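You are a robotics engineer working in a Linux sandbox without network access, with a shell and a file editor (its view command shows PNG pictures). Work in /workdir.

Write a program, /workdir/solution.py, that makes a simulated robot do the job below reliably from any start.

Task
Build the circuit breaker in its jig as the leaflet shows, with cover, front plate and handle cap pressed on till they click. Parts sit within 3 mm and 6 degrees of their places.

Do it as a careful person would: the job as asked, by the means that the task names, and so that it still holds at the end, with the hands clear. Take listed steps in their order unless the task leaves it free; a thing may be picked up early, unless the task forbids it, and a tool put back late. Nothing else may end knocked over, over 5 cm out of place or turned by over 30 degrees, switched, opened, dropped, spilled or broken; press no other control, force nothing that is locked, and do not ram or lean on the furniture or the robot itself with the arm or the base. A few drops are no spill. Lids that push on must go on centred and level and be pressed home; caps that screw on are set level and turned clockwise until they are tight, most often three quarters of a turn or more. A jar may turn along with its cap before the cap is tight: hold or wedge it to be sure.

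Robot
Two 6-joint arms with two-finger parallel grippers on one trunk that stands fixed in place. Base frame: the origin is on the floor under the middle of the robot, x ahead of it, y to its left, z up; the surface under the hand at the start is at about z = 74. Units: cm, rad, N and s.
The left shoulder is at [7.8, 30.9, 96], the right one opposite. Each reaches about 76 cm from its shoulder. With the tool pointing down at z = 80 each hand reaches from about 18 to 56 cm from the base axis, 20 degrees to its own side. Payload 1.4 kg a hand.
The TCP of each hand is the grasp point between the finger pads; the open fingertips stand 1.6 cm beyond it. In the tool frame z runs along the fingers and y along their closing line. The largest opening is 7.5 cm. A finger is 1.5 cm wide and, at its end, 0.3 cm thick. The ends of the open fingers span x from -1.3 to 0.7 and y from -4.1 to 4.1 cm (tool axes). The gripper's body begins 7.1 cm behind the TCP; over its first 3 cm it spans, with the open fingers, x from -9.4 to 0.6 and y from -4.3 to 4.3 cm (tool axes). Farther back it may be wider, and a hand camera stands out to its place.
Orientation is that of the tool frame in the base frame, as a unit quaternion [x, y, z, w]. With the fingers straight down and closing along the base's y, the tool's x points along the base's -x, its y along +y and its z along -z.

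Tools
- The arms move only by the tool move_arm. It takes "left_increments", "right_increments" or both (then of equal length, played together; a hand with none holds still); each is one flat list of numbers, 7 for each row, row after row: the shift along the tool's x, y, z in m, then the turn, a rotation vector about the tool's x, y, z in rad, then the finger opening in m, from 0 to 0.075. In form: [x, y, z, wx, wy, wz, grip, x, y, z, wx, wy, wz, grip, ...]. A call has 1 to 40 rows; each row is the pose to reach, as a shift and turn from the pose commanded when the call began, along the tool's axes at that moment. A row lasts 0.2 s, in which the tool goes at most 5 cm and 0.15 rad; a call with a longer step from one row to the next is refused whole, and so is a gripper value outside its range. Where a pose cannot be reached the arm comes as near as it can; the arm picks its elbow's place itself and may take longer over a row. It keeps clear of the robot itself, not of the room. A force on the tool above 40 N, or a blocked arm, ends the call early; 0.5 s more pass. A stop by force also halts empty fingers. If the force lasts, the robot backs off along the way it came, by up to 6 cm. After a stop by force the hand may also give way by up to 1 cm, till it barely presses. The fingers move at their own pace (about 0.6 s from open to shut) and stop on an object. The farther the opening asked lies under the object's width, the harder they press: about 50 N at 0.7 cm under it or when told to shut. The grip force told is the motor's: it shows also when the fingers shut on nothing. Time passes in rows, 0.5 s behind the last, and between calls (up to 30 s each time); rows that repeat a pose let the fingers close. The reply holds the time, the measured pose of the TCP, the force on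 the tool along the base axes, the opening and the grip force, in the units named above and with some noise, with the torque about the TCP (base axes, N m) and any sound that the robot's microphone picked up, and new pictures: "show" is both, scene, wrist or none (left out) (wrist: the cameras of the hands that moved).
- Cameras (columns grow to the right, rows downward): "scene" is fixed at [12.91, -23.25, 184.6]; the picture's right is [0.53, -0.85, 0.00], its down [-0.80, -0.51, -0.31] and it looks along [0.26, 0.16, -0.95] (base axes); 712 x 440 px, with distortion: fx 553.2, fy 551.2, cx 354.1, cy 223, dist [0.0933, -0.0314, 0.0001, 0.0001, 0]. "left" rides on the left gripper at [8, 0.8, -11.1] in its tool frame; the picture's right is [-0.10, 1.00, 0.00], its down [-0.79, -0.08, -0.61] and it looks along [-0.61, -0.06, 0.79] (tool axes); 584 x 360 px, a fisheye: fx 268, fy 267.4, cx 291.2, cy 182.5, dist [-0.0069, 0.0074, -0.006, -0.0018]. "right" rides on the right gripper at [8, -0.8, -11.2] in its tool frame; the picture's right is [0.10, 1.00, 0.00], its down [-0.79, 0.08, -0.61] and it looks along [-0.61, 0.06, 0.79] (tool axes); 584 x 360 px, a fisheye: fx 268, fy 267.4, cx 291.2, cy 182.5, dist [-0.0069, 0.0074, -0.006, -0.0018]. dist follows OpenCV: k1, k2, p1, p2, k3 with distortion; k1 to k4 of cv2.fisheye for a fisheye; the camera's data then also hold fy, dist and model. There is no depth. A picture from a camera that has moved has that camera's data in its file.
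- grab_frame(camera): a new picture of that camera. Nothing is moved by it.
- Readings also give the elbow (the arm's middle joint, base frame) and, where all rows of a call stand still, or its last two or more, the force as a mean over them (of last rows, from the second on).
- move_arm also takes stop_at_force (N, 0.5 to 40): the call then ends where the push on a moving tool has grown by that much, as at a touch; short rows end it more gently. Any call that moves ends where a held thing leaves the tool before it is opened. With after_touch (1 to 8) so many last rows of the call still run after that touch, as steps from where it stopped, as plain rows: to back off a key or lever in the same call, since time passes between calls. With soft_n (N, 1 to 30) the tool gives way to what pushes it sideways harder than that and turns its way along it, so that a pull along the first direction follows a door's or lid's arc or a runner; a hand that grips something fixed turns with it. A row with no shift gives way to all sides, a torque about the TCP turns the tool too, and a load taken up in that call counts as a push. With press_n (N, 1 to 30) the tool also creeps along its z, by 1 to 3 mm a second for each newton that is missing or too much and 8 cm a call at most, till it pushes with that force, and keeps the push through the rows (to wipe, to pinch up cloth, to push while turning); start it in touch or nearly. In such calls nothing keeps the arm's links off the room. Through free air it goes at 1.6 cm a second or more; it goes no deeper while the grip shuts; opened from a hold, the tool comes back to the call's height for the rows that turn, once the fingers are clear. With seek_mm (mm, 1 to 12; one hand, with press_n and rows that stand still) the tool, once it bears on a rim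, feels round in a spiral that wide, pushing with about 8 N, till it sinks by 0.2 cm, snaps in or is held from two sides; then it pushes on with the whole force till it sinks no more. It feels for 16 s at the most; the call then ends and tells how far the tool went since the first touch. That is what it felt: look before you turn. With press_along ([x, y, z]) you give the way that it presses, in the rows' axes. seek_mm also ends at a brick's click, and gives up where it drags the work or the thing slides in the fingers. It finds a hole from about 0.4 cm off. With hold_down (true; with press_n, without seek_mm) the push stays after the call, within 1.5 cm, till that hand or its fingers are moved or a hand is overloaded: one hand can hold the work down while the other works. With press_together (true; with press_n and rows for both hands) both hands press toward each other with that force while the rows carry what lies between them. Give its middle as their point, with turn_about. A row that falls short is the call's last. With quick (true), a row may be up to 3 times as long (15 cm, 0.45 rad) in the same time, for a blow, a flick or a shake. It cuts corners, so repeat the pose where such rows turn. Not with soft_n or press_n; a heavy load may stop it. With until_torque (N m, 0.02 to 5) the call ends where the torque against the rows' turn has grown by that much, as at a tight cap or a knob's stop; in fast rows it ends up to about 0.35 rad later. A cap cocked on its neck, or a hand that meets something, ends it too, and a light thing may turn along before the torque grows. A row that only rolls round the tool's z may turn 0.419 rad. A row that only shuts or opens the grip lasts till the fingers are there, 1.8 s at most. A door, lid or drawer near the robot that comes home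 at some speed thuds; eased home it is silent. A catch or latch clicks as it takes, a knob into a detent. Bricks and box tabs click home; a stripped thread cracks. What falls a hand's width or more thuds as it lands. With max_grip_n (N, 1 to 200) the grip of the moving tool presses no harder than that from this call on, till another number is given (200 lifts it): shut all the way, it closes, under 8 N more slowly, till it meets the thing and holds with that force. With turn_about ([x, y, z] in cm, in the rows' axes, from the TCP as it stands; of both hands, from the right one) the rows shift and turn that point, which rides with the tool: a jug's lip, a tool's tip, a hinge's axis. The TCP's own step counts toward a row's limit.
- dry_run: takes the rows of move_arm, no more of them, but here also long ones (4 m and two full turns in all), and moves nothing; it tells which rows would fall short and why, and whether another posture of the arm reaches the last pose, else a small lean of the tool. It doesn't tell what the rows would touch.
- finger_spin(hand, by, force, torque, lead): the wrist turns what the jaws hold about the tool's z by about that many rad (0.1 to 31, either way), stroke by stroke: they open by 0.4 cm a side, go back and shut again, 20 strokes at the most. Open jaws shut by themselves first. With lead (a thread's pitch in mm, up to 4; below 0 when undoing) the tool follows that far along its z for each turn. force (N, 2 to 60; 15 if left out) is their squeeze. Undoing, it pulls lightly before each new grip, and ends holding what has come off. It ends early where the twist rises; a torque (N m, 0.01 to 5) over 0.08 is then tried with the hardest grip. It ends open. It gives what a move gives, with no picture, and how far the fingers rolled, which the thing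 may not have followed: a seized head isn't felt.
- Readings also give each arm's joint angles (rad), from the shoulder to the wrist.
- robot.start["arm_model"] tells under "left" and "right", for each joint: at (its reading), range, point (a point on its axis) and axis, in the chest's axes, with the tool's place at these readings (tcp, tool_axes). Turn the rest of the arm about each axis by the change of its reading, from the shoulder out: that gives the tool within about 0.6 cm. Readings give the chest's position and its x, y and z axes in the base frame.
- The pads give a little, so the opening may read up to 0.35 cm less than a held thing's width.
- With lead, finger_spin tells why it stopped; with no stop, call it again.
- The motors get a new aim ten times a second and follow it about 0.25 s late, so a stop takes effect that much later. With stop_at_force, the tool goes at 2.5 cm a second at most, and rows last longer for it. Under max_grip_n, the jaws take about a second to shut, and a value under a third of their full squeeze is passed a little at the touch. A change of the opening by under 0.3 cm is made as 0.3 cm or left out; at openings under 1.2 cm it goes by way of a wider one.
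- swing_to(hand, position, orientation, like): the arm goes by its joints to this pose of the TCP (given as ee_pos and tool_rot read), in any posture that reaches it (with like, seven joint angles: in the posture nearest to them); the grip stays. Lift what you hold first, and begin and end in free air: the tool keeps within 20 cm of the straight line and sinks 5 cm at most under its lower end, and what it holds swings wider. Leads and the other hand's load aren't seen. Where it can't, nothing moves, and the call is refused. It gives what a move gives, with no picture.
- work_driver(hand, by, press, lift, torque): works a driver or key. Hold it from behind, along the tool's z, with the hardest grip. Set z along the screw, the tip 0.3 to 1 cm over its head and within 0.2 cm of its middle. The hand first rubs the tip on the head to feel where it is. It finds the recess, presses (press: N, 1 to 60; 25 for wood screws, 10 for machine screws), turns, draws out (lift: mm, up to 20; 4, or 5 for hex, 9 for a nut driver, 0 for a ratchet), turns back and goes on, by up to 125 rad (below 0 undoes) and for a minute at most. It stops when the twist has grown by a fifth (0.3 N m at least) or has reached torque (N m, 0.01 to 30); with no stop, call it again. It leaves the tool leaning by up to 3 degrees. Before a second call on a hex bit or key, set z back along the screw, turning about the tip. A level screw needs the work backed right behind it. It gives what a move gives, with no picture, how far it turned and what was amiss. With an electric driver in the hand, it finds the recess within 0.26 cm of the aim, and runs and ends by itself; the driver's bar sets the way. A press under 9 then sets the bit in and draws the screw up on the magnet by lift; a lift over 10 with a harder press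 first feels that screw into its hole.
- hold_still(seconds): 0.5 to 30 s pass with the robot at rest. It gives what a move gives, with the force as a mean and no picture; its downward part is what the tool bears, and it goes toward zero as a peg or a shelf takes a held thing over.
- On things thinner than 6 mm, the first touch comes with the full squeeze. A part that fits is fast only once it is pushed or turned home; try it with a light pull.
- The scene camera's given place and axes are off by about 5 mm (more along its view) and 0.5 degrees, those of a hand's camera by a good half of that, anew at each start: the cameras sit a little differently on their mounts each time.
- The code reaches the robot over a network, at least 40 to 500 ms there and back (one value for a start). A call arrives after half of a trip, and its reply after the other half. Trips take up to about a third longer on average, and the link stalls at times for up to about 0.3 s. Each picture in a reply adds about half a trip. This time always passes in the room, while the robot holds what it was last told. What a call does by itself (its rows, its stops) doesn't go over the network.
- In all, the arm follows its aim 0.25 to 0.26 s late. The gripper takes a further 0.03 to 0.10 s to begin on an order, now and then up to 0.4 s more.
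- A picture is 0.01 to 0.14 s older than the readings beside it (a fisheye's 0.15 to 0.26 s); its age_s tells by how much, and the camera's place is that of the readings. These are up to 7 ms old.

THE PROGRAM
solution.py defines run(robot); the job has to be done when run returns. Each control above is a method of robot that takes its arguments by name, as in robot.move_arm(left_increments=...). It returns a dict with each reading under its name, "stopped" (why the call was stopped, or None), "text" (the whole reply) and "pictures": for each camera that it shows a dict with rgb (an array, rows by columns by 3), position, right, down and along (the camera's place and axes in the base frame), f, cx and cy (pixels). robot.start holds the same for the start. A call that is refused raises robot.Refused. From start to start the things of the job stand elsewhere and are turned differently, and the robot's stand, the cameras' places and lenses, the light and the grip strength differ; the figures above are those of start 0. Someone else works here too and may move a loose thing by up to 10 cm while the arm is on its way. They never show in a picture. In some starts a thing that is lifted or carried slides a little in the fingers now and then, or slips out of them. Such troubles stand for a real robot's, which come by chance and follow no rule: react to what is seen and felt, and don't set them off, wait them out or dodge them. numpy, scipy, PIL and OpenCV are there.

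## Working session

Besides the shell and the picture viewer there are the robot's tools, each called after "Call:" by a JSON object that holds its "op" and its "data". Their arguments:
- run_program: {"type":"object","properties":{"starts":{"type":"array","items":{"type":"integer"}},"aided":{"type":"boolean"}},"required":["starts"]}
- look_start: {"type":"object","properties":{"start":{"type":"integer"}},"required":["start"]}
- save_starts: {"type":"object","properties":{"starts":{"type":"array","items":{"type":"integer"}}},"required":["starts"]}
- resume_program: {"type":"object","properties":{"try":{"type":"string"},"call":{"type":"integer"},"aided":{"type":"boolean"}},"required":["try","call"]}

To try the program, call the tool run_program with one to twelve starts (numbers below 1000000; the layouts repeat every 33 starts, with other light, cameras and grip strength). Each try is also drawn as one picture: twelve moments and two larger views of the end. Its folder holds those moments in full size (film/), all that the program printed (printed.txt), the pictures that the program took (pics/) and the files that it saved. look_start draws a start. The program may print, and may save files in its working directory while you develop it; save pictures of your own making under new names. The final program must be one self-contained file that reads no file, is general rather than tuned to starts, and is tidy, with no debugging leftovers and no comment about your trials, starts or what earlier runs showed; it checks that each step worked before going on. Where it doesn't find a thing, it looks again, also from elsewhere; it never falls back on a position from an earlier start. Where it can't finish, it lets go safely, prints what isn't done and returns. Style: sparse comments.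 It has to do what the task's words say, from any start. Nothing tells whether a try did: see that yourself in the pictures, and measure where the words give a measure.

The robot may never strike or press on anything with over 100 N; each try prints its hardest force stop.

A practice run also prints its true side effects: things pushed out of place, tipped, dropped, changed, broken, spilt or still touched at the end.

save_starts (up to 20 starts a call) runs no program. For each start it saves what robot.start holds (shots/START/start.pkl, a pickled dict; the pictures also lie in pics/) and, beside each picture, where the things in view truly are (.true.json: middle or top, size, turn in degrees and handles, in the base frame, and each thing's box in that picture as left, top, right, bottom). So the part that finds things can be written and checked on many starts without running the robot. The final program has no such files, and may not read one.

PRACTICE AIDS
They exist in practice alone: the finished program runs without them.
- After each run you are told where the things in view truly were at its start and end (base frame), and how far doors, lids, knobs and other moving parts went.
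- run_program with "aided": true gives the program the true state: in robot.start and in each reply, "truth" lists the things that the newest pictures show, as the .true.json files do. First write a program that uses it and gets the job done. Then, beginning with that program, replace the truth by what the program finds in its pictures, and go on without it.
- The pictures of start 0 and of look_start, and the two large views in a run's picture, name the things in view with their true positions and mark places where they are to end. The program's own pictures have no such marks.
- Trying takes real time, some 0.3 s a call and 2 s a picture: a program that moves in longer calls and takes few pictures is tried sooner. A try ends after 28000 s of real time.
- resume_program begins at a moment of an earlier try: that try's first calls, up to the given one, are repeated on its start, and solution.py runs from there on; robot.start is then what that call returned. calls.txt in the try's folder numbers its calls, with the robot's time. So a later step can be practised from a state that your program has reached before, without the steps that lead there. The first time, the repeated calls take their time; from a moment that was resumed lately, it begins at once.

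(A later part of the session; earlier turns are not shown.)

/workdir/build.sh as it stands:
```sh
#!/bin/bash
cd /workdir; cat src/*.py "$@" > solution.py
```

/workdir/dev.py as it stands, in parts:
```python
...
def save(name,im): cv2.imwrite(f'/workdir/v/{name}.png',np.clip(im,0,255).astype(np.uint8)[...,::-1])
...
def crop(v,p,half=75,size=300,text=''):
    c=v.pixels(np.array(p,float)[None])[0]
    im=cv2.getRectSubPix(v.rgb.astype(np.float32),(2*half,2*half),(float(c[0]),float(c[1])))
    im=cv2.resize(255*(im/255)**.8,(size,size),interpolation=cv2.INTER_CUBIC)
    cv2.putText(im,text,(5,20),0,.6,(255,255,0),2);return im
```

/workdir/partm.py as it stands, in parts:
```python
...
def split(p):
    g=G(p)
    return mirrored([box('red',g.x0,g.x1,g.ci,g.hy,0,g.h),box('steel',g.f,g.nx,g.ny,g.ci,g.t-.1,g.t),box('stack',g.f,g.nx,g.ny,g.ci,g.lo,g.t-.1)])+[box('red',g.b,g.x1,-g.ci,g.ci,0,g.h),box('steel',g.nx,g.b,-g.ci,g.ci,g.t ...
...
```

Call:
{"op": "run_program", "data": {"starts": [137,138,139,140,141,142,143,144,145,146,147,148]}}

```text
start 137: the program ran to its end; ended at 1303 s after 558 calls; force stops 0; side effects: none; picture: runs/038_start137/film.png
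truly, at the start (base frame, cm): fixed contact middle [55.6, 3.2, 75.7], turned 94.0 degrees; splitter pack middle [25.0, 1.9, 76.0], turned 19.0 degrees; trip unit middle [58.6, -49.0, 76.2], turned -96.0 degrees; fixed contact middle [57.5, 13.9, 75.7], turned -93.0 degrees; splitter pack middle [46.6, 7.1, 76.0], turned -41.0 degrees; trip unit middle [26.3, -22.9, 76.2], turned -112.0 degrees; fixed contact middle [54.4, -9.2, 75.7], turned 9.0 degrees; splitter pack middle [51.6, 23.9, 76.0], turned 168.0 degrees; trip unit middle [55.2, -22.5, 76.2], turned 63.0 degrees; contact crossbar middle [32.7, -4.1, 75.3], turned 81.0 degrees; toggle mechanism middle [27.8, 20.3, 77.8], turned 0.0 degrees; alarm switch middle [52.2, -32.8, 75.1], turned 55.0 degrees; shunt release middle [51.3, -43.7, 75.1], turned 25.0 degrees; phase barrier middle [36.1, 14.0, 77.3], turned 0.0 degrees; phase barrier middle [38.7, 14.0, 77.3], turned 0.0 degrees; phase barrier middle [41.3, 14.0, 77.3], turned 0.0 degrees
truly, at the end (base frame, cm): fixed contact middle [45.2, -16.7, 77.0], turned -90.0 degrees; trip unit middle [34.6, -23.4, 77.5], turned -90.0 degrees; fixed contact middle [45.2, -23.5, 77.0], turned -90.0 degrees; trip unit middle [34.5, -20.1, 77.5], turned -90.0 degrees; fixed contact middle [45.2, -20.1, 77.0], turned -90.0 degrees; trip unit middle [34.5, -16.6, 77.5], turned -91.0 degrees; toggle mechanism middle [39.7, -20.1, 79.0], turned -90.0 degrees; phase barrier middle [50.1, -21.8, 78.0], turned -90.0 degrees; phase barrier middle [50.1, -18.3, 78.0], turned -90.0 degrees; phase barrier middle [30.0, -18.3, 78.0], turned 90.0 degrees; phase barrier middle [30.0, -21.7, 78.0], turned 90.0 degrees; vented cover middle [40.0, -20.0, 79.3], turned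 -90.0 degrees; front plate middle [40.0, -20.0, 81.1], turned -90.0 degrees; handle cap middle [40.0, -20.1, 83.1], turned -89.0 degrees
The circuit breaker is built.

start 138: the program ran to its end; ended at 1515 s after 632 calls; force stops 0; side effects: none; picture: runs/038_start138/film.png
truly, at the start (base frame, cm): fixed contact middle [50.6, 24.9, 75.7], turned 64.0 degrees; splitter pack middle [64.3, -17.5, 76.0], turned -74.0 degrees; trip unit middle [34.8, -22.6, 76.2], turned -95.0 degrees; fixed contact middle [34.5, -12.0, 75.7], turned -7.0 degrees; splitter pack middle [50.1, -5.0, 76.0], turned -87.0 degrees; trip unit middle [46.2, -51.2, 76.2], turned -82.0 degrees; fixed contact middle [64.6, -28.5, 75.7], turned -83.0 degrees; splitter pack middle [34.5, 3.1, 76.0], turned -56.0 degrees; trip unit middle [59.0, -46.6, 76.2], turned 151.0 degrees; contact crossbar middle [63.4, 15.1, 75.3], turned -36.0 degrees; toggle mechanism middle [54.7, -0.6, 77.8], turned -2.0 degrees; alarm switch middle [52.4, -51.5, 75.1], turned -60.0 degrees; shunt release middle [64.6, -35.3, 75.1], turned -31.0 degrees; phase barrier middle [46.1, 14.0, 77.3], turned 0.0 degrees; phase barrier middle [48.7, 14.0, 77.3], turned 0.0 degrees; phase barrier middle [51.3, 14.0, 77.3], turned 0.0 degrees
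truly, at the end (base frame, cm): fixed contact middle [55.2, -16.6, 77.0], turned -90.0 degrees; trip unit middle [44.6, -20.1, 77.5], turned -90.0 degrees; fixed contact middle [55.2, -20.0, 77.0], turned -90.0 degrees; trip unit middle [44.6, -16.6, 77.5], turned -90.0 degrees; fixed contact middle [55.2, -23.4, 77.0], turned -90.0 degrees; trip unit middle [44.6, -23.4, 77.5], turned -90.0 degrees; phase barrier middle [60.1, -21.7, 78.0], turned -90.0 degrees; phase barrier middle [60.1, -18.3, 78.0], turned -90.0 degrees; phase barrier middle [40.0, -21.7, 78.0], turned 90.0 degrees; phase barrier middle [40.0, -18.4, 78.0], turned 90.0 degrees; vented cover middle [50.0, -20.0, 79.3], turned -90.0 degrees; front plate middle [50.0, -20.0, 81.1], turned -89.0 degrees; handle cap middle [50.0, -20.1, 83.1], turned 90.0 degrees
The circuit breaker is built.

start 139: the program ran to its end; ended at 1466 s after 623 calls; force stops 0; side effects: none; picture: runs/038_start139/film.png
truly, at the start (base frame, cm): fixed contact middle [56.2, 13.1, 75.7], turned -123.0 degrees; splitter pack middle [65.7, 14.7, 76.0], turned -61.0 degrees; trip unit middle [58.8, -25.5, 76.2], turned 126.0 degrees; fixed contact middle [42.1, 14.3, 75.7], turned -28.0 degrees; splitter pack middle [28.2, 16.5, 76.0], turned -98.0 degrees; trip unit middle [50.8, -34.3, 76.2], turned 126.0 degrees; fixed contact middle [64.7, 29.4, 75.7], turned -180.0 degrees; splitter pack middle [46.5, 5.4, 76.0], turned -163.0 degrees; trip unit middle [49.4, -23.8, 76.2], turned -105.0 degrees; contact crossbar middle [29.9, -4.9, 75.3], turned -111.0 degrees; toggle mechanism middle [61.6, -5.3, 77.8], turned -30.0 degrees; alarm switch middle [59.7, -11.8, 75.1], turned -27.0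 degrees; shunt release middle [52.3, -45.0, 75.1], turned -73.0 degrees; phase barrier middle [41.1, 24.0, 77.3], turned 0.0 degrees; phase barrier middle [43.7, 24.0, 77.3], turned 0.0 degrees; phase barrier middle [46.3, 24.0, 77.3], turned 0.0 degrees
truly, at the end (base frame, cm): trip unit middle [39.6, -13.4, 77.5], turned -90.0 degrees; trip unit middle [39.6, -6.6, 77.5], turned -90.0 degrees; fixed contact middle [50.2, -13.4, 77.0], turned -89.0 degrees; trip unit middle [39.6, -10.0, 77.5], turned -90.0 degrees; phase barrier middle [55.1, -11.6, 78.0], turned -90.0 degrees; phase barrier middle [55.1, -8.2, 78.0], turned -90.0 degrees; phase barrier middle [35.0, -8.3, 78.0], turned 90.0 degrees; phase barrier middle [35.0, -11.7, 78.0], turned 90.0 degrees; vented cover middle [45.0, -10.0, 79.3], turned -90.0 degrees; front plate middle [45.0, -10.0, 81.1], turned -90.0 degrees; handle cap middle [45.0, -10.0, 83.1], turned -90.0 degrees
The circuit breaker is built.

start 140: the program ran to its end; ended at 1252 s after 538 calls; force stops 0; side effects: none; picture: runs/038_start140/film.png
truly, at the start (base frame, cm): fixed contact middle [37.3, 21.1, 75.7], turned 95.0 degrees; splitter pack middle [29.8, -10.5, 76.0], turned -128.0 degrees; trip unit middle [57.7, -4.4, 76.2], turned -61.0 degrees; fixed contact middle [30.7, 42.2, 75.7], turned -161.0 degrees; splitter pack middle [45.2, 17.4, 76.0], turned -66.0 degrees; trip unit middle [50.3, -46.9, 76.2], turned 102.0 degrees; fixed contact middle [52.5, 17.3, 75.7], turned 102.0 degrees; splitter pack middle [55.6, 28.5, 76.0], turned 22.0 degrees; trip unit middle [62.3, -34.6, 76.2], turned -9.0 degrees; contact crossbar middle [44.0, 9.5, 75.3], turned 167.0 degrees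; toggle mechanism middle [32.4, 12.9, 77.8], turned 163.0 degrees; alarm switch middle [57.9, -25.0, 75.1], turned 14.0 degrees; shunt release middle [49.5, -24.2, 75.1], turned -48.0 degrees; phase barrier middle [41.1, 29.0, 77.3], turned 0.0 degrees; phase barrier middle [43.7, 29.0, 77.3], turned 0.0 degrees; phase barrier middle [46.3, 29.0, 77.3], turned 0.0 degrees
truly, at the end (base frame, cm): fixed contact middle [50.2, -5.0, 77.0], turned -90.0 degrees; trip unit middle [39.5, -4.9, 77.5], turned -90.0 degrees; fixed contact middle [50.2, -1.6, 77.0], turned -90.0 degrees; trip unit middle [39.6, -1.6, 77.5], turned -90.0 degrees; fixed contact middle [50.2, -8.4, 77.0], turned -90.0 degrees; trip unit middle [39.5, -8.4, 77.5], turned -90.0 degrees; phase barrier middle [35.0, -3.3, 78.0], turned 90.0 degrees; phase barrier middle [35.0, -6.7, 78.0], turned 90.0 degrees; phase barrier middle [55.1, -3.4, 78.0], turned -90.0 degrees; phase barrier middle [55.1, -6.7, 78.0], turned -90.0 degrees; vented cover middle [45.0, -5.0, 79.3], turned -90.0 degrees; front plate middle [45.0, -5.0, 81.1], turned -90.0 degrees; handle cap middle [44.9, -4.9, 83.1], turned -90.0 degrees
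The circuit breaker is built.

start 141: the program ran to its end; ended at 1271 s after 563 calls; force stops 0; side effects: none; picture: runs/038_start141/film.png
truly, at the start (base frame, cm): fixed contact middle [60.0, 4.3, 75.7], turned -130.0 degrees; splitter pack middle [43.2, 19.6, 76.0], turned -28.0 degrees; trip unit middle [44.6, -36.3, 76.2], turned -19.0 degrees; fixed contact middle [38.5, 12.0, 75.7], turned 17.0 degrees; splitter pack middle [31.1, -7.5, 76.0], turned -151.0 degrees; trip unit middle [53.4, -33.5, 76.2], turned -119.0 degrees; fixed contact middle [59.4, 34.5, 75.7], turned 61.0 degrees; splitter pack middle [37.0, 38.2, 76.0], turned -136.0 degrees; trip unit middle [53.7, -19.3, 76.2], turned 87.0 degrees; contact crossbar middle [28.9, 7.5, 75.3], turned 92.0 degrees; toggle mechanism middle [51.4, 9.2, 77.8], turned -13.0 degrees; alarm switch middle [52.8, -27.0, 75.1], turned 35.0 degrees; shunt release middle [64.7, -35.2, 75.1], turned 145.0 degrees; phase barrier middle [41.1, 29.0, 77.3], turned 0.0 degrees; phase barrier middle [43.7, 29.0, 77.3], turned 0.0 degrees; phase barrier middle [46.3, 29.0, 77.3], turned 0.0 degrees
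truly, at the end (base frame, cm): fixed contact middle [50.2, -8.4, 77.0], turned -89.0 degrees; trip unit middle [39.6, -5.1, 77.5], turned -90.0 degrees; trip unit middle [39.5, -1.6, 77.5], turned -90.0 degrees; trip unit middle [39.6, -8.5, 77.5], turned -90.0 degrees; phase barrier middle [35.0, -3.4, 78.0], turned 90.0 degrees; phase barrier middle [35.0, -6.7, 78.0], turned 90.0 degrees; phase barrier middle [55.1, -3.3, 78.0], turned -90.0 degrees; phase barrier middle [55.1, -6.7, 78.0], turned -90.0 degrees; vented cover middle [45.0, -5.0, 79.3], turned -90.0 degrees; front plate middle [45.0, -5.0, 81.1], turned -90.0 degrees; handle cap middle [45.0, -5.1, 83.1], turned -90.0 degrees
The circuit breaker is built.

start 142: the program ran to its end; ended at 1334 s after 549 calls; force stops 0; side effects: none; picture: runs/038_start142/film.png
truly, at the start (base frame, cm): fixed contact middle [58.7, -35.4, 75.7], turned -75.0 degrees; splitter pack middle [60.1, 8.0, 76.0], turned 66.0 degrees; trip unit middle [61.2, -9.9, 76.2], turned -37.0 degrees; fixed contact middle [55.1, -1.7, 75.7], turned -15.0 degrees; splitter pack middle [32.7, 31.2, 76.0], turned 18.0 degrees; trip unit middle [52.6, -51.0, 76.2], turned -7.0 degrees; fixed contact middle [41.8, 6.4, 75.7], turned 19.0 degrees; splitter pack middle [30.9, -17.2, 76.0], turned 161.0 degrees; trip unit middle [31.8, -53.6, 76.2], turned 149.0 degrees; contact crossbar middle [52.0, 30.7, 75.3], turned -15.0 degrees; toggle mechanism middle [65.2, 18.5, 77.8], turned -120.0 degrees; alarm switch middle [39.8, -52.4, 75.1], turned 158.0 degrees; shunt release middle [48.3, -42.6, 75.1], turned 51.0 degrees; phase barrier middle [41.1, 19.0, 77.3], turned 0.0 degrees; phase barrier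 middle [43.7, 19.0, 77.3], turned 0.0 degrees; phase barrier middle [46.3, 19.0, 77.3], turned 0.0 degrees
truly, at the end (base frame, cm): fixed contact middle [50.2, -11.7, 77.0], turned -90.0 degrees; trip unit middle [39.6, -18.4, 77.5], turned -89.0 degrees; fixed contact middle [50.2, -18.4, 77.0], turned -89.0 degrees; trip unit middle [39.6, -11.6, 77.5], turned -90.0 degrees; fixed contact middle [50.2, -15.0, 77.0], turned -90.0 degrees; trip unit middle [39.6, -15.1, 77.5], turned -90.0 degrees; toggle mechanism middle [44.7, -15.1, 79.0], turned -90.0 degrees; phase barrier middle [55.1, -16.7, 78.0], turned -90.0 degrees; phase barrier middle [55.1, -13.3, 78.0], turned -90.0 degrees; phase barrier middle [35.0, -16.8, 78.0], turned 90.0 degrees; phase barrier middle [35.0, -13.4, 78.0], turned 90.0 degrees; vented cover middle [45.0, -15.0, 79.3], turned -90.0 degrees; front plate middle [45.0, -15.0, 81.1], turned -90.0 degrees; handle cap middle [45.0, -15.1, 83.1], turned 90.0 degrees
The circuit breaker is built.

start 143: the program ran to its end; ended at 2246 s after 960 calls; force stops 0; side effects: none; picture: runs/038_start143/film.png
truly, at the start (base frame, cm): fixed contact middle [60.7, 0.3, 75.7], turned -38.0 degrees; splitter pack middle [68.1, 1.3, 76.0], turned 155.0 degrees; trip unit middle [33.7, -32.5, 76.2], turned -180.0 degrees; fixed contact middle [62.9, 9.3, 75.7], turned 116.0 degrees; splitter pack middle [46.4, 24.0, 76.0], turned -163.0 degrees; trip unit middle [59.3, -35.2, 76.2], turned -60.0 degrees; fixed contact middle [39.5, -2.8, 75.7], turned -79.0 degrees; splitter pack middle [61.3, -18.8, 76.0], turned -84.0 degrees; trip unit middle [46.9, -49.6, 76.2], turned -150.0 degrees; contact crossbar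 middle [50.7, -3.4, 75.3], turned 26.0 degrees; toggle mechanism middle [36.0, -21.1, 77.8], turned -160.0 degrees; alarm switch middle [50.4, -56.9, 75.1], turned -2.0 degrees; shunt release middle [64.4, -28.0, 75.1], turned 20.0 degrees; phase barrier middle [46.1, 14.0, 77.3], turned 0.0 degrees; phase barrier middle [48.7, 14.0, 77.3], turned 0.0 degrees; phase barrier middle [51.3, 14.0, 77.3], turned 0.0 degrees
truly, at the end (base frame, cm): fixed contact middle [55.2, -16.6, 77.0], turned -90.0 degrees; trip unit middle [44.5, -20.1, 77.5], turned -90.0 degrees; fixed contact middle [55.2, -23.4, 77.0], turned -90.0 degrees; trip unit middle [44.5, -23.4, 77.5], turned -90.0 degrees; fixed contact middle [55.2, -20.0, 77.0], turned -90.0 degrees; trip unit middle [44.5, -16.6, 77.5], turned -90.0 degrees; phase barrier middle [60.1, -21.6, 78.0], turned -90.0 degrees; phase barrier middle [60.1, -18.2, 78.0], turned -90.0 degrees; phase barrier middle [40.0, -18.4, 78.0], turned 90.0 degrees; phase barrier middle [40.0, -21.7, 78.0], turned -90.0 degrees; vented cover middle [50.0, -20.0, 79.3], turned -90.0 degrees; front plate middle [50.0, -20.0, 81.1], turned -90.0 degrees; handle cap middle [49.9, -20.0, 83.1], turned 91.0 degrees
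The circuit breaker is built.

start 144: the program ran to its end; ended at 1399 s after 611 calls; force stops 0; side effects: none; picture: runs/038_start144/film.png
truly, at the start (base frame, cm): fixed contact middle [27.9, 12.9, 75.7], turned 95.0 degrees; splitter pack middle [37.6, 13.1, 76.0], turned -11.0 degrees; trip unit middle [50.9, -24.5, 76.2], turned -9.0 degrees; fixed contact middle [52.2, 25.7, 75.7], turned 62.0 degrees; splitter pack middle [24.8, -4.5, 76.0], turned -11.0 degrees; trip unit middle [42.6, -29.2, 76.2], turned 152.0 degrees; fixed contact middle [45.2, 8.0, 75.7], turned -120.0 degrees; splitter pack middle [53.1, 5.9, 76.0], turned 104.0 degrees; trip unit middle [38.2, -52.5, 76.2], turned 102.0 degrees; contact crossbar middle [30.9, 3.8, 75.3], turned -1.0 degrees; toggle mechanism middle [47.0, 32.8, 77.8], turned 152.0 degrees; alarm switch middle [51.7, -33.1, 75.1], turned 21.0 degrees; shunt release middle [55.3, -40.4, 75.1], turned -115.0 degrees; phase barrier middle [36.1, 24.0, 77.3], turned 0.0 degrees; phase barrier middle [38.7, 24.0, 77.3], turned 0.0 degrees; phase barrier middle [41.3, 24.0, 77.3], turned 0.0 degrees
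truly, at the end (base frame, cm): fixed contact middle [45.2, -13.5, 77.0], turned -90.0 degrees; trip unit middle [34.6, -10.0, 77.5], turned -90.0 degrees; fixed contact middle [45.2, -6.7, 77.0], turned -90.0 degrees; trip unit middle [34.6, -6.7, 77.5], turned -89.0 degrees; fixed contact middle [45.2, -10.1, 77.0], turned -90.0 degrees; trip unit middle [34.5, -13.5, 77.5], turned -90.0 degrees; phase barrier middle [50.1, -11.7, 78.0], turned -90.0 degrees; phase barrier middle [50.1, -8.3, 78.0], turned -90.0 degrees; phase barrier middle [30.0, -8.3, 78.0], turned 90.0 degrees; phase barrier middle [30.0, -11.8, 78.0], turned 90.0 degrees; vented cover middle [40.0, -10.0, 79.3], turned -90.0 degrees; front plate middle [40.0, -10.0, 81.1], turned -90.0 degrees; handle cap middle [40.0, -10.1, 83.1], turned -90.0 degrees
The circuit breaker is built.

start 145: the program ran to its end; ended at 1766 s after 674 calls; force stops 1, the hardest at 40 N; side effects: none; picture: runs/038_start145/film.png
truly, at the start (base frame, cm): fixed contact middle [41.9, 28.5, 75.7], turned -78.0 degrees; splitter pack middle [56.9, 18.8, 76.0], turned -30.0 degrees; trip unit middle [68.2, 7.6, 76.2], turned -166.0 degrees; fixed contact middle [38.4, 5.6, 75.7], turned -25.0 degrees; splitter pack middle [42.1, -2.8, 76.0], turned -107.0 degrees; trip unit middle [68.4, -18.9, 76.2], turned 102.0 degrees; fixed contact middle [60.4, 10.0, 75.7], turned -131.0 degrees; splitter pack middle [78.7, 18.1, 76.0], turned -42.0 degrees; trip unit middle [38.5, -22.4, 76.2], turned 4.0 degrees; contact crossbar middle [44.0, 19.4, 75.3], turned 5.0 degrees; toggle mechanism middle [42.0, 37.2, 77.8], turned 28.0 degrees; alarm switch middle [40.0, -11.1, 75.1],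 turned 126.0 degrees; shunt release middle [47.1, -48.0, 75.1], turned 76.0 degrees; phase barrier middle [51.1, 29.0, 77.3], turned 0.0 degrees; phase barrier middle [53.7, 29.0, 77.3], turned 0.0 degrees; phase barrier middle [56.3, 29.0, 77.3], turned 0.0 degrees
truly, at the end (base frame, cm): fixed contact middle [60.1, -1.6, 77.0], turned -90.0 degrees; trip unit middle [49.6, -8.4, 77.5], turned -90.0 degrees; fixed contact middle [60.2, -5.0, 77.0], turned -90.0 degrees; trip unit middle [49.6, -1.6, 77.5], turned -91.0 degrees; fixed contact middle [60.2, -8.4, 77.0], turned -90.0 degrees; trip unit middle [49.5, -4.9, 77.5], turned -90.0 degrees; phase barrier middle [65.1, -6.7, 78.0], turned -90.0 degrees; phase barrier middle [65.1, -3.3, 78.0], turned -90.0 degrees; phase barrier middle [44.9, -3.3, 78.0], turned 90.0 degrees; phase barrier middle [45.0, -6.7, 78.0], turned 90.0 degrees; vented cover middle [55.0, -5.0, 79.3], turned -90.0 degrees; front plate middle [55.0, -5.0, 81.1], turned -90.0 degrees; handle cap middle [55.0, -4.9, 83.1], turned 91.0 degrees
The circuit breaker is built.

start 146: the program ran to its end; ended at 1020 s after 444 calls; force stops 0; side effects: none; picture: runs/038_start146/film.png
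truly, at the start (base frame, cm): fixed contact middle [51.1, -0.2, 75.7], turned -28.0 degrees; splitter pack middle [55.7, -12.1, 76.0], turned 72.0 degrees; trip unit middle [55.9, -40.4, 76.2], turned 79.0 degrees; fixed contact middle [26.2, -9.2, 75.7], turned 24.0 degrees; splitter pack middle [55.0, 20.3, 76.0], turned -40.0 degrees; trip unit middle [46.8, -38.1, 76.2], turned -104.0 degrees; fixed contact middle [39.1, -1.6, 75.7], turned -44.0 degrees; splitter pack middle [40.2, 5.9, 76.0], turned 43.0 degrees; trip unit middle [50.2, -28.2, 76.2], turned 149.0 degrees; contact crossbar middle [28.4, 1.2, 75.3], turned 46.0 degrees; toggle mechanism middle [27.0, 11.9, 77.8], turned 143.0 degrees; alarm switch middle [25.8, -15.7, 75.1], turned -146.0 degrees; shunt release middle [50.5, -52.7, 75.1], turned -12.0 degrees; phase barrier middle [36.1, 19.0, 77.3], turned 0.0 degrees; phase barrier middle [38.7, 19.0, 77.3], turned 0.0 degrees; phase barrier middle [41.3, 19.0, 77.3], turned 0.0 degrees
truly, at the end (base frame, cm): fixed contact middle [45.2, -18.5, 77.0], turned -90.0 degrees; trip unit middle [34.6, -18.5, 77.5], turned -90.0 degrees; fixed contact middle [45.2, -15.0, 77.0], turned -90.0 degrees; trip unit middle [34.5, -15.1, 77.5], turned -90.0 degrees; fixed contact middle [45.2, -11.6, 77.0], turned -91.0 degrees; trip unit middle [34.6, -11.7, 77.5], turned -90.0 degrees; toggle mechanism middle [39.8, -15.1, 79.0], turned -90.0 degrees; phase barrier middle [50.1, -16.8, 78.0], turned -90.0 degrees; phase barrier middle [50.1, -13.3, 78.0], turned -90.0 degrees; phase barrier middle [30.0, -16.8, 78.0], turned 90.0 degrees; phase barrier middle [30.0, -13.4, 78.0], turned 90.0 degrees; vented cover middle [40.0, -15.0, 79.3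], turned -90.0 degrees; front plate middle [40.0, -15.0, 81.1], turned -90.0 degrees; handle cap middle [40.1, -15.1, 83.1], turned 90.0 degrees
The circuit breaker is built.

start 147: the program ran to its end; ended at 1426 s after 611 calls; force stops 0; side effects: none; picture: runs/038_start147/film.png
truly, at the start (base frame, cm): fixed contact middle [39.4, 1.5, 75.7], turned -110.0 degrees; splitter pack middle [52.7, -4.3, 76.0], turned -162.0 degrees; trip unit middle [41.4, -47.7, 76.2], turned 64.0 degrees; fixed contact middle [45.8, 28.0, 75.7], turned -145.0 degrees; splitter pack middle [64.9, 6.1, 76.0], turned 57.0 degrees; trip unit middle [54.9, -19.2, 76.2], turned -50.0 degrees; fixed contact middle [52.5, 9.1, 75.7], turned 155.0 degrees; splitter pack middle [28.4, -6.5, 76.0], turned -158.0 degrees; trip unit middle [47.1, -29.9, 76.2], turned -77.0 degrees; contact crossbar middle [28.2, 2.2, 75.3], turned -146.0 degrees; toggle mechanism middle [46.8, -0.4, 77.8], turned 162.0 degrees; alarm switch middle [54.7, -27.1, 75.1], turned 32.0 degrees; shunt release middle [38.0, -57.5, 75.1], turned -155.0 degrees; phase barrier middle [36.1, 19.0, 77.3], turned 0.0 degrees; phase barrier middle [38.7, 19.0, 77.3], turned 0.0 degrees; phase barrier middle [41.3, 19.0, 77.3], turned 0.0 degrees
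truly, at the end (base frame, cm): fixed contact middle [45.2, -15.1, 77.0], turned -90.0 degrees; trip unit middle [34.6, -11.7, 77.5], turned -90.0 degrees; fixed contact middle [45.2, -18.5, 77.0], turned -90.0 degrees; trip unit middle [34.6, -18.5, 77.5], turned -90.0 degrees; fixed contact middle [45.2, -11.7, 77.0], turned -90.0 degrees; trip unit middle [34.6, -15.0, 77.5], turned -90.0 degrees; toggle mechanism middle [39.8, -15.0, 79.0], turned -90.0 degrees; phase barrier middle [50.1, -16.7, 78.0], turned -90.0 degrees; phase barrier middle [50.1, -13.3, 78.0], turned -90.0 degrees; phase barrier middle [30.0, -16.7, 78.0], turned 90.0 degrees; phase barrier middle [30.0, -13.4, 78.0], turned 90.0 degrees; vented cover middle [40.0, -15.0, 79.3], turned -90.0 degrees; front plate middle [40.0, -15.0, 81.1], turned -90.0 degrees; handle cap middle [40.1, -15.0, 83.1], turned 90.0 degrees
The circuit breaker is built.

start 148: the program ran to its end; ended at 1372 s after 541 calls; force stops 0; side effects: none; picture: runs/038_start148/film.png
truly, at the start (base frame, cm): fixed contact middle [51.4, 11.5, 75.7], turned 31.0 degrees; splitter pack middle [52.2, 4.7, 76.0], turned -150.0 degrees; trip unit middle [29.7, -20.1, 76.2], turned 122.0 degrees; fixed contact middle [59.1, -8.2, 75.7], turned 172.0 degrees; splitter pack middle [51.2, -0.9, 76.0], turned 36.0 degrees; trip unit middle [57.5, -33.9, 76.2], turned -61.0 degrees; fixed contact middle [45.1, 0.1, 75.7], turned 38.0 degrees; splitter pack middle [60.5, 12.0, 76.0], turned -64.0 degrees; trip unit middle [50.3, -45.6, 76.2], turned -134.0 degrees; contact crossbar middle [36.4, 8.6, 75.3], turned -64.0 degrees; toggle mechanism middle [64.4, 23.2, 77.8], turned 8.0 degrees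; alarm switch middle [29.9, -42.4, 75.1], turned -171.0 degrees; shunt release middle [30.0, -47.7, 75.1], turned -86.0 degrees; phase barrier middle [41.1, 19.0, 77.3], turned 0.0 degrees; phase barrier middle [43.7, 19.0, 77.3], turned 0.0 degrees; phase barrier middle [46.3, 19.0, 77.3], turned 0.0 degrees
truly, at the end (base frame, cm): fixed contact middle [50.2, -18.4, 77.0], turned -90.0 degrees; trip unit middle [39.6, -11.6, 77.5], turned -90.0 degrees; fixed contact middle [50.2, -11.6, 77.0], turned -90.0 degrees; trip unit middle [39.6, -18.4, 77.5], turned -89.0 degrees; fixed contact middle [50.2, -15.0, 77.0], turned -90.0 degrees; trip unit middle [39.5, -15.0, 77.5], turned -91.0 degrees; toggle mechanism middle [44.7, -15.1, 79.0], turned -90.0 degrees; phase barrier middle [55.1, -16.7, 78.0], turned -90.0 degrees; phase barrier middle [55.1, -13.3, 78.0], turned -90.0 degrees; phase barrier middle [35.0, -16.7, 78.0], turned 90.0 degrees; phase barrier middle [35.0, -13.3, 78.0], turned 90.0 degrees; vented cover middle [45.0, -15.0, 79.3], turned -90.0 degrees; front plate middle [45.0, -15.0, 81.1], turned -90.0 degrees; handle cap middle [44.9, -15.1, 83.1], turned -90.0 degrees
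The circuit breaker is built.
```

```bash
cd /workdir && ls runs/038_start143 && cat runs/038_start143/printed.txt | head && ls runs/038_start143/film | tr '\n' ' ' && cmp solution.py runs/038_start143/solution.py && echo same; diff -r src src_038 && echo srcsame
```

```text
calls.txt
film
film.png
pics
printed.txt
solution.py
The circuit breaker is built.
00_0s.png 01_55s.png 02_129s.png 03_210s.png 04_340s.png 05_501s.png 06_785s.png 07_1021s.png 08_1267s.png 09_1564s.png 10_1833s.png 11_2246s.png same
srcsame
```

View /workdir/runs/038_start143/film.png

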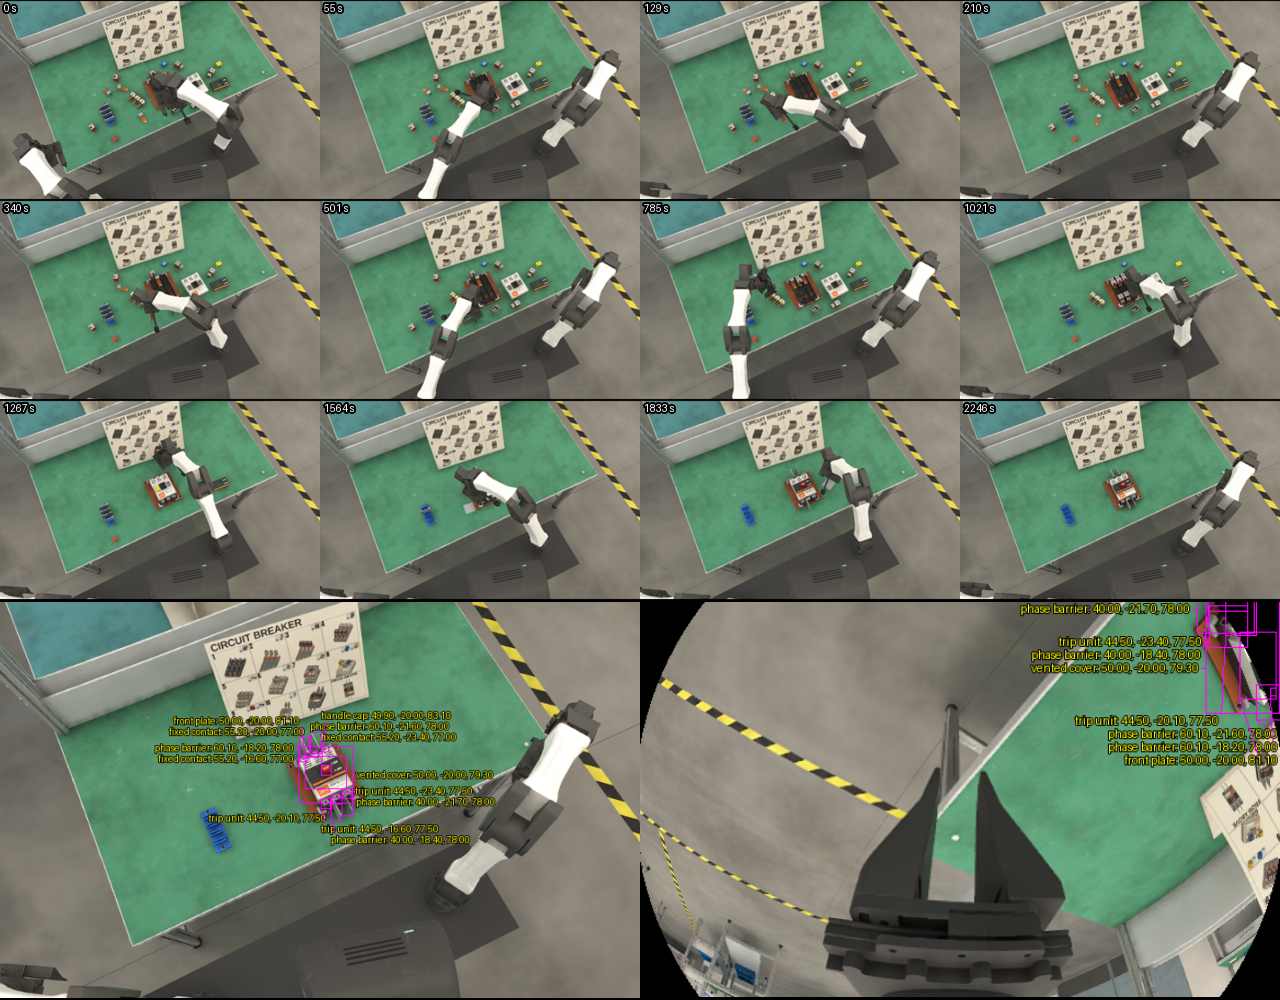

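```bash
cd /workdir && python3 - <<'E'
from PIL import Image, ImageDraw
import glob
S=range(137,149)
W=Image.new('RGB',(4*400,3*290))
for k,s in enumerate(S):
    im=Image.open(f'runs/038_start{s}/film.png').convert('RGB').crop((960,400,1280,600)).resize((400,250))
    f=sorted(glob.glob(f'runs/038_start{s}/film/*.png'))[-1]
    im=Image.open(f).convert('RGB');w,h=im.size
    im=im.crop((int(w*.1),0,int(w*.88),int(h*.9))).resize((400,290))
    ImageDraw.Draw(im).text((4,4),str(s),fill='yellow');W.paste(im,(k%4*400,k//4*290))
W.save('v/ends038.png')
E
awk '{print}' runs/038_start143/calls.txt | awk '$2>1380 && $2<1640 && $4=="grab_frame"{printf "%s(%d) ",$1,$2}'; echo; ls runs/038_start143/pics | grep png | wc -l; ls runs/038_start143/pics | grep png | tail -n 110 | tr '\n' ' '
```

```text
622(1382) 630(1405) 633(1410) 636(1415) 646(1439) 653(1457) 655(1463) 662(1476) 666(1490) 672(1504) 674(1510) 681(1523) 685(1538) 693(1565) 695(1568) 697(1573) 699(1606) 701(1608) 703(1612) 705(1617) 707(1624) 
251
542_right.png 545_right.png 548_right.png 552_right.png 561_right.png 564_right.png 567_right.png 570_right.png 573_right.png 579_right.png 590_right.png 593_right.png 596_right.png 599_right.png 601_right.png 608_right.png 610_right.png 612_right.png 615_right.png 619_right.png 622_right.png 629_right.png 632_right.png 635_right.png 642_right.png 645_right.png 648_right.png 651_right.png 655_right.png 667_left.png 670_left.png 673_left.png 676_left.png 685_right.png 688_right.png 691_right.png 701_right.png 708_right.png 710_left.png 717_left.png 722_right.png 728_right.png 730_left.png 737_left.png 741_left.png 750_right.png 752_right.png 754_right.png 756_right.png 758_right.png 760_right.png 762_right.png 764_right.png 768_left.png 776_left.png 783_left.png 792_right.png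 798_right.png 800_right.png 802_right.png 804_right.png 807_right.png 815_right.png 821_right.png 823_right.png 825_right.png 827_right.png 829_right.png 837_right.png 843_right.png 845_right.png 848_right.png 850_right.png 852_right.png 860_right.png 866_right.png 868_right.png 870_right.png 872_right.png 874_right.png 882_right.png 888_right.png 890_right.png 893_right.png 895_right.png 897_right.png 905_right.png 911_right.png 913_right.png 915_right.png 917_right.png 919_right.png 927_right.png 933_right.png 935_right.png 937_right.png 939_right.png 942_right.png 950_right.png 956_right.png 958_right.png 960_right.png 962_right.png 964_right.png 972_right.png 978_right.png 980_right.png 982_right.png 984_right.png 986_right.png 
```

View /workdir/v/ends038.png

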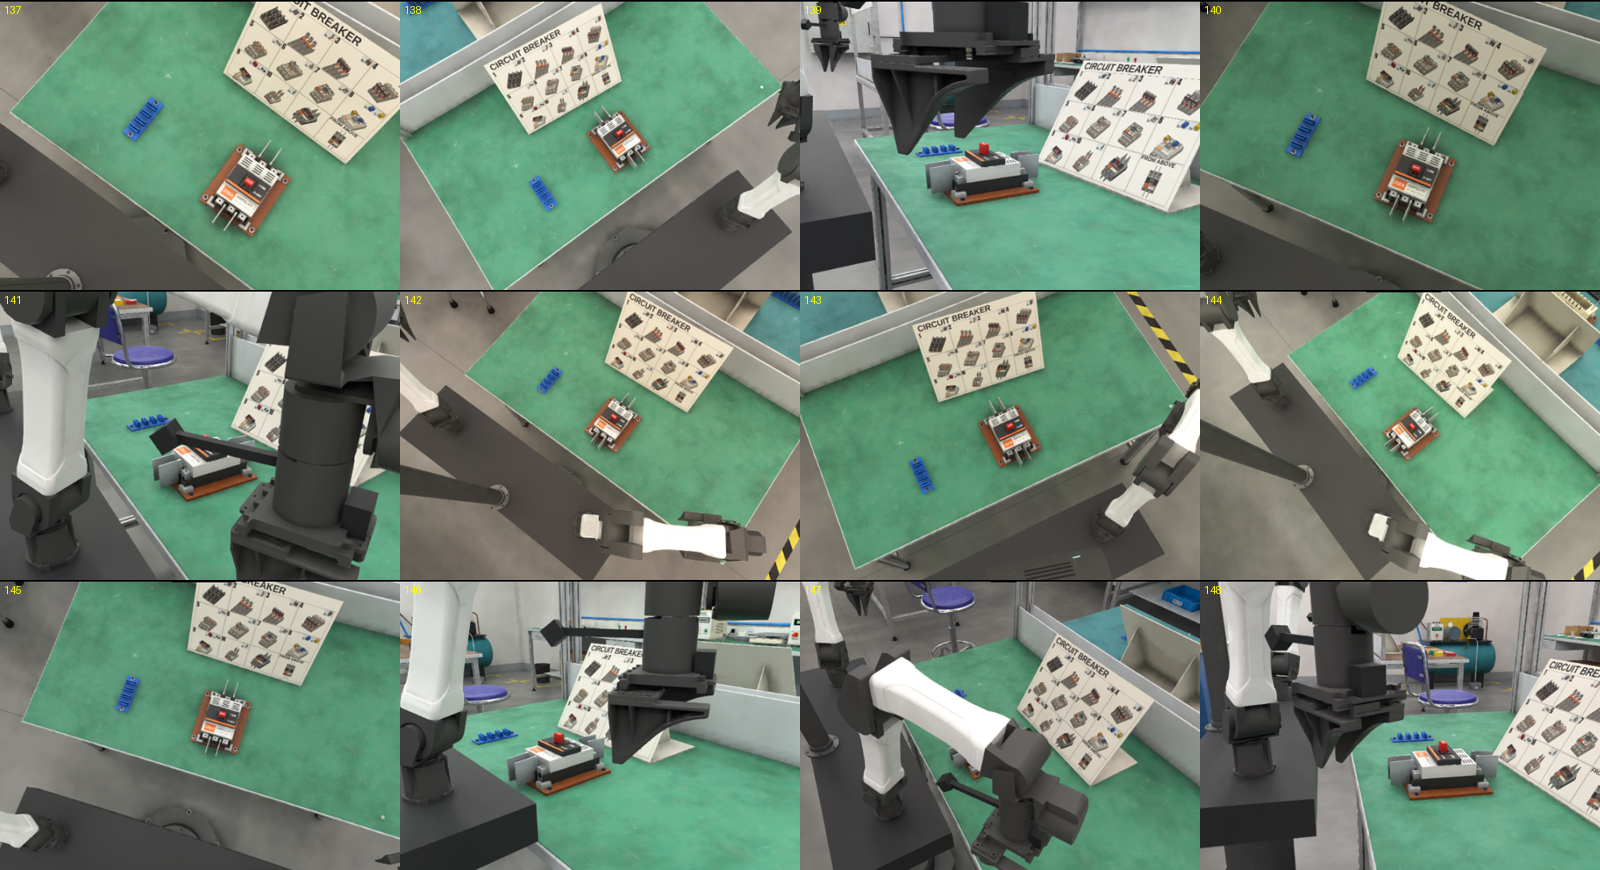

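```bash
cd /workdir && python3 - <<'E'
from PIL import Image, ImageDraw
N='701_right 708_right 710_left 717_left 722_right 728_right 737_left 741_left 752_right 776_left 783_left 792_right 798_right 802_right 815_right 821_right 843_right 911_right 978_right 986_right'.split()
W=Image.new('RGB',(4*400,5*247))
for k,n in enumerate(N):
    im=Image.open(f'runs/038_start143/pics/{n}.png').convert('RGB').resize((400,247))
    ImageDraw.Draw(im).text((4,4),n,fill='yellow');W.paste(im,(k%4*400,k//4*247))
W.save('v/b143.png')
E
```

```text
(no output)
```

View /workdir/v/b143.png

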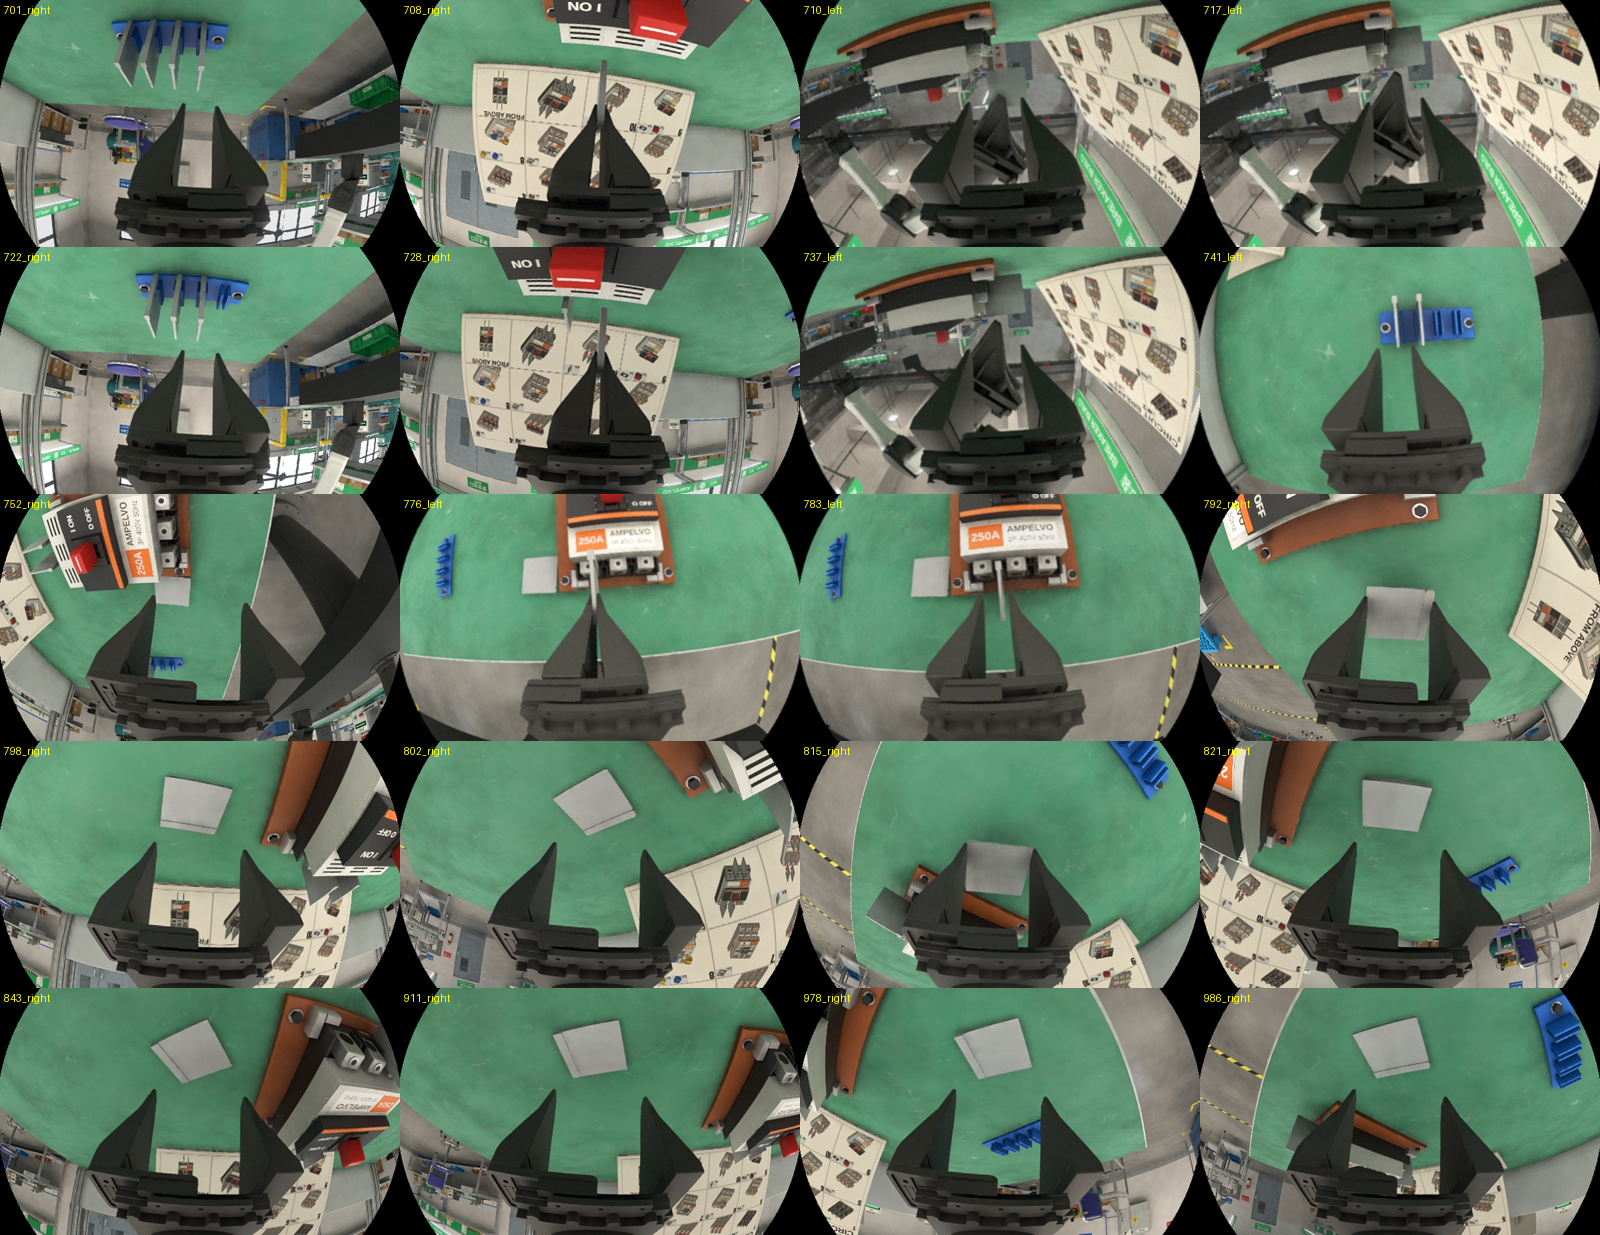

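```bash
cd /workdir && cp solution.py tidy_038.py && ./build.sh devlog.py && rm -f resume.txt
df -h /workdir | tail -1
```

```text
/dev/vda        252G   25G   57G  30% /
```

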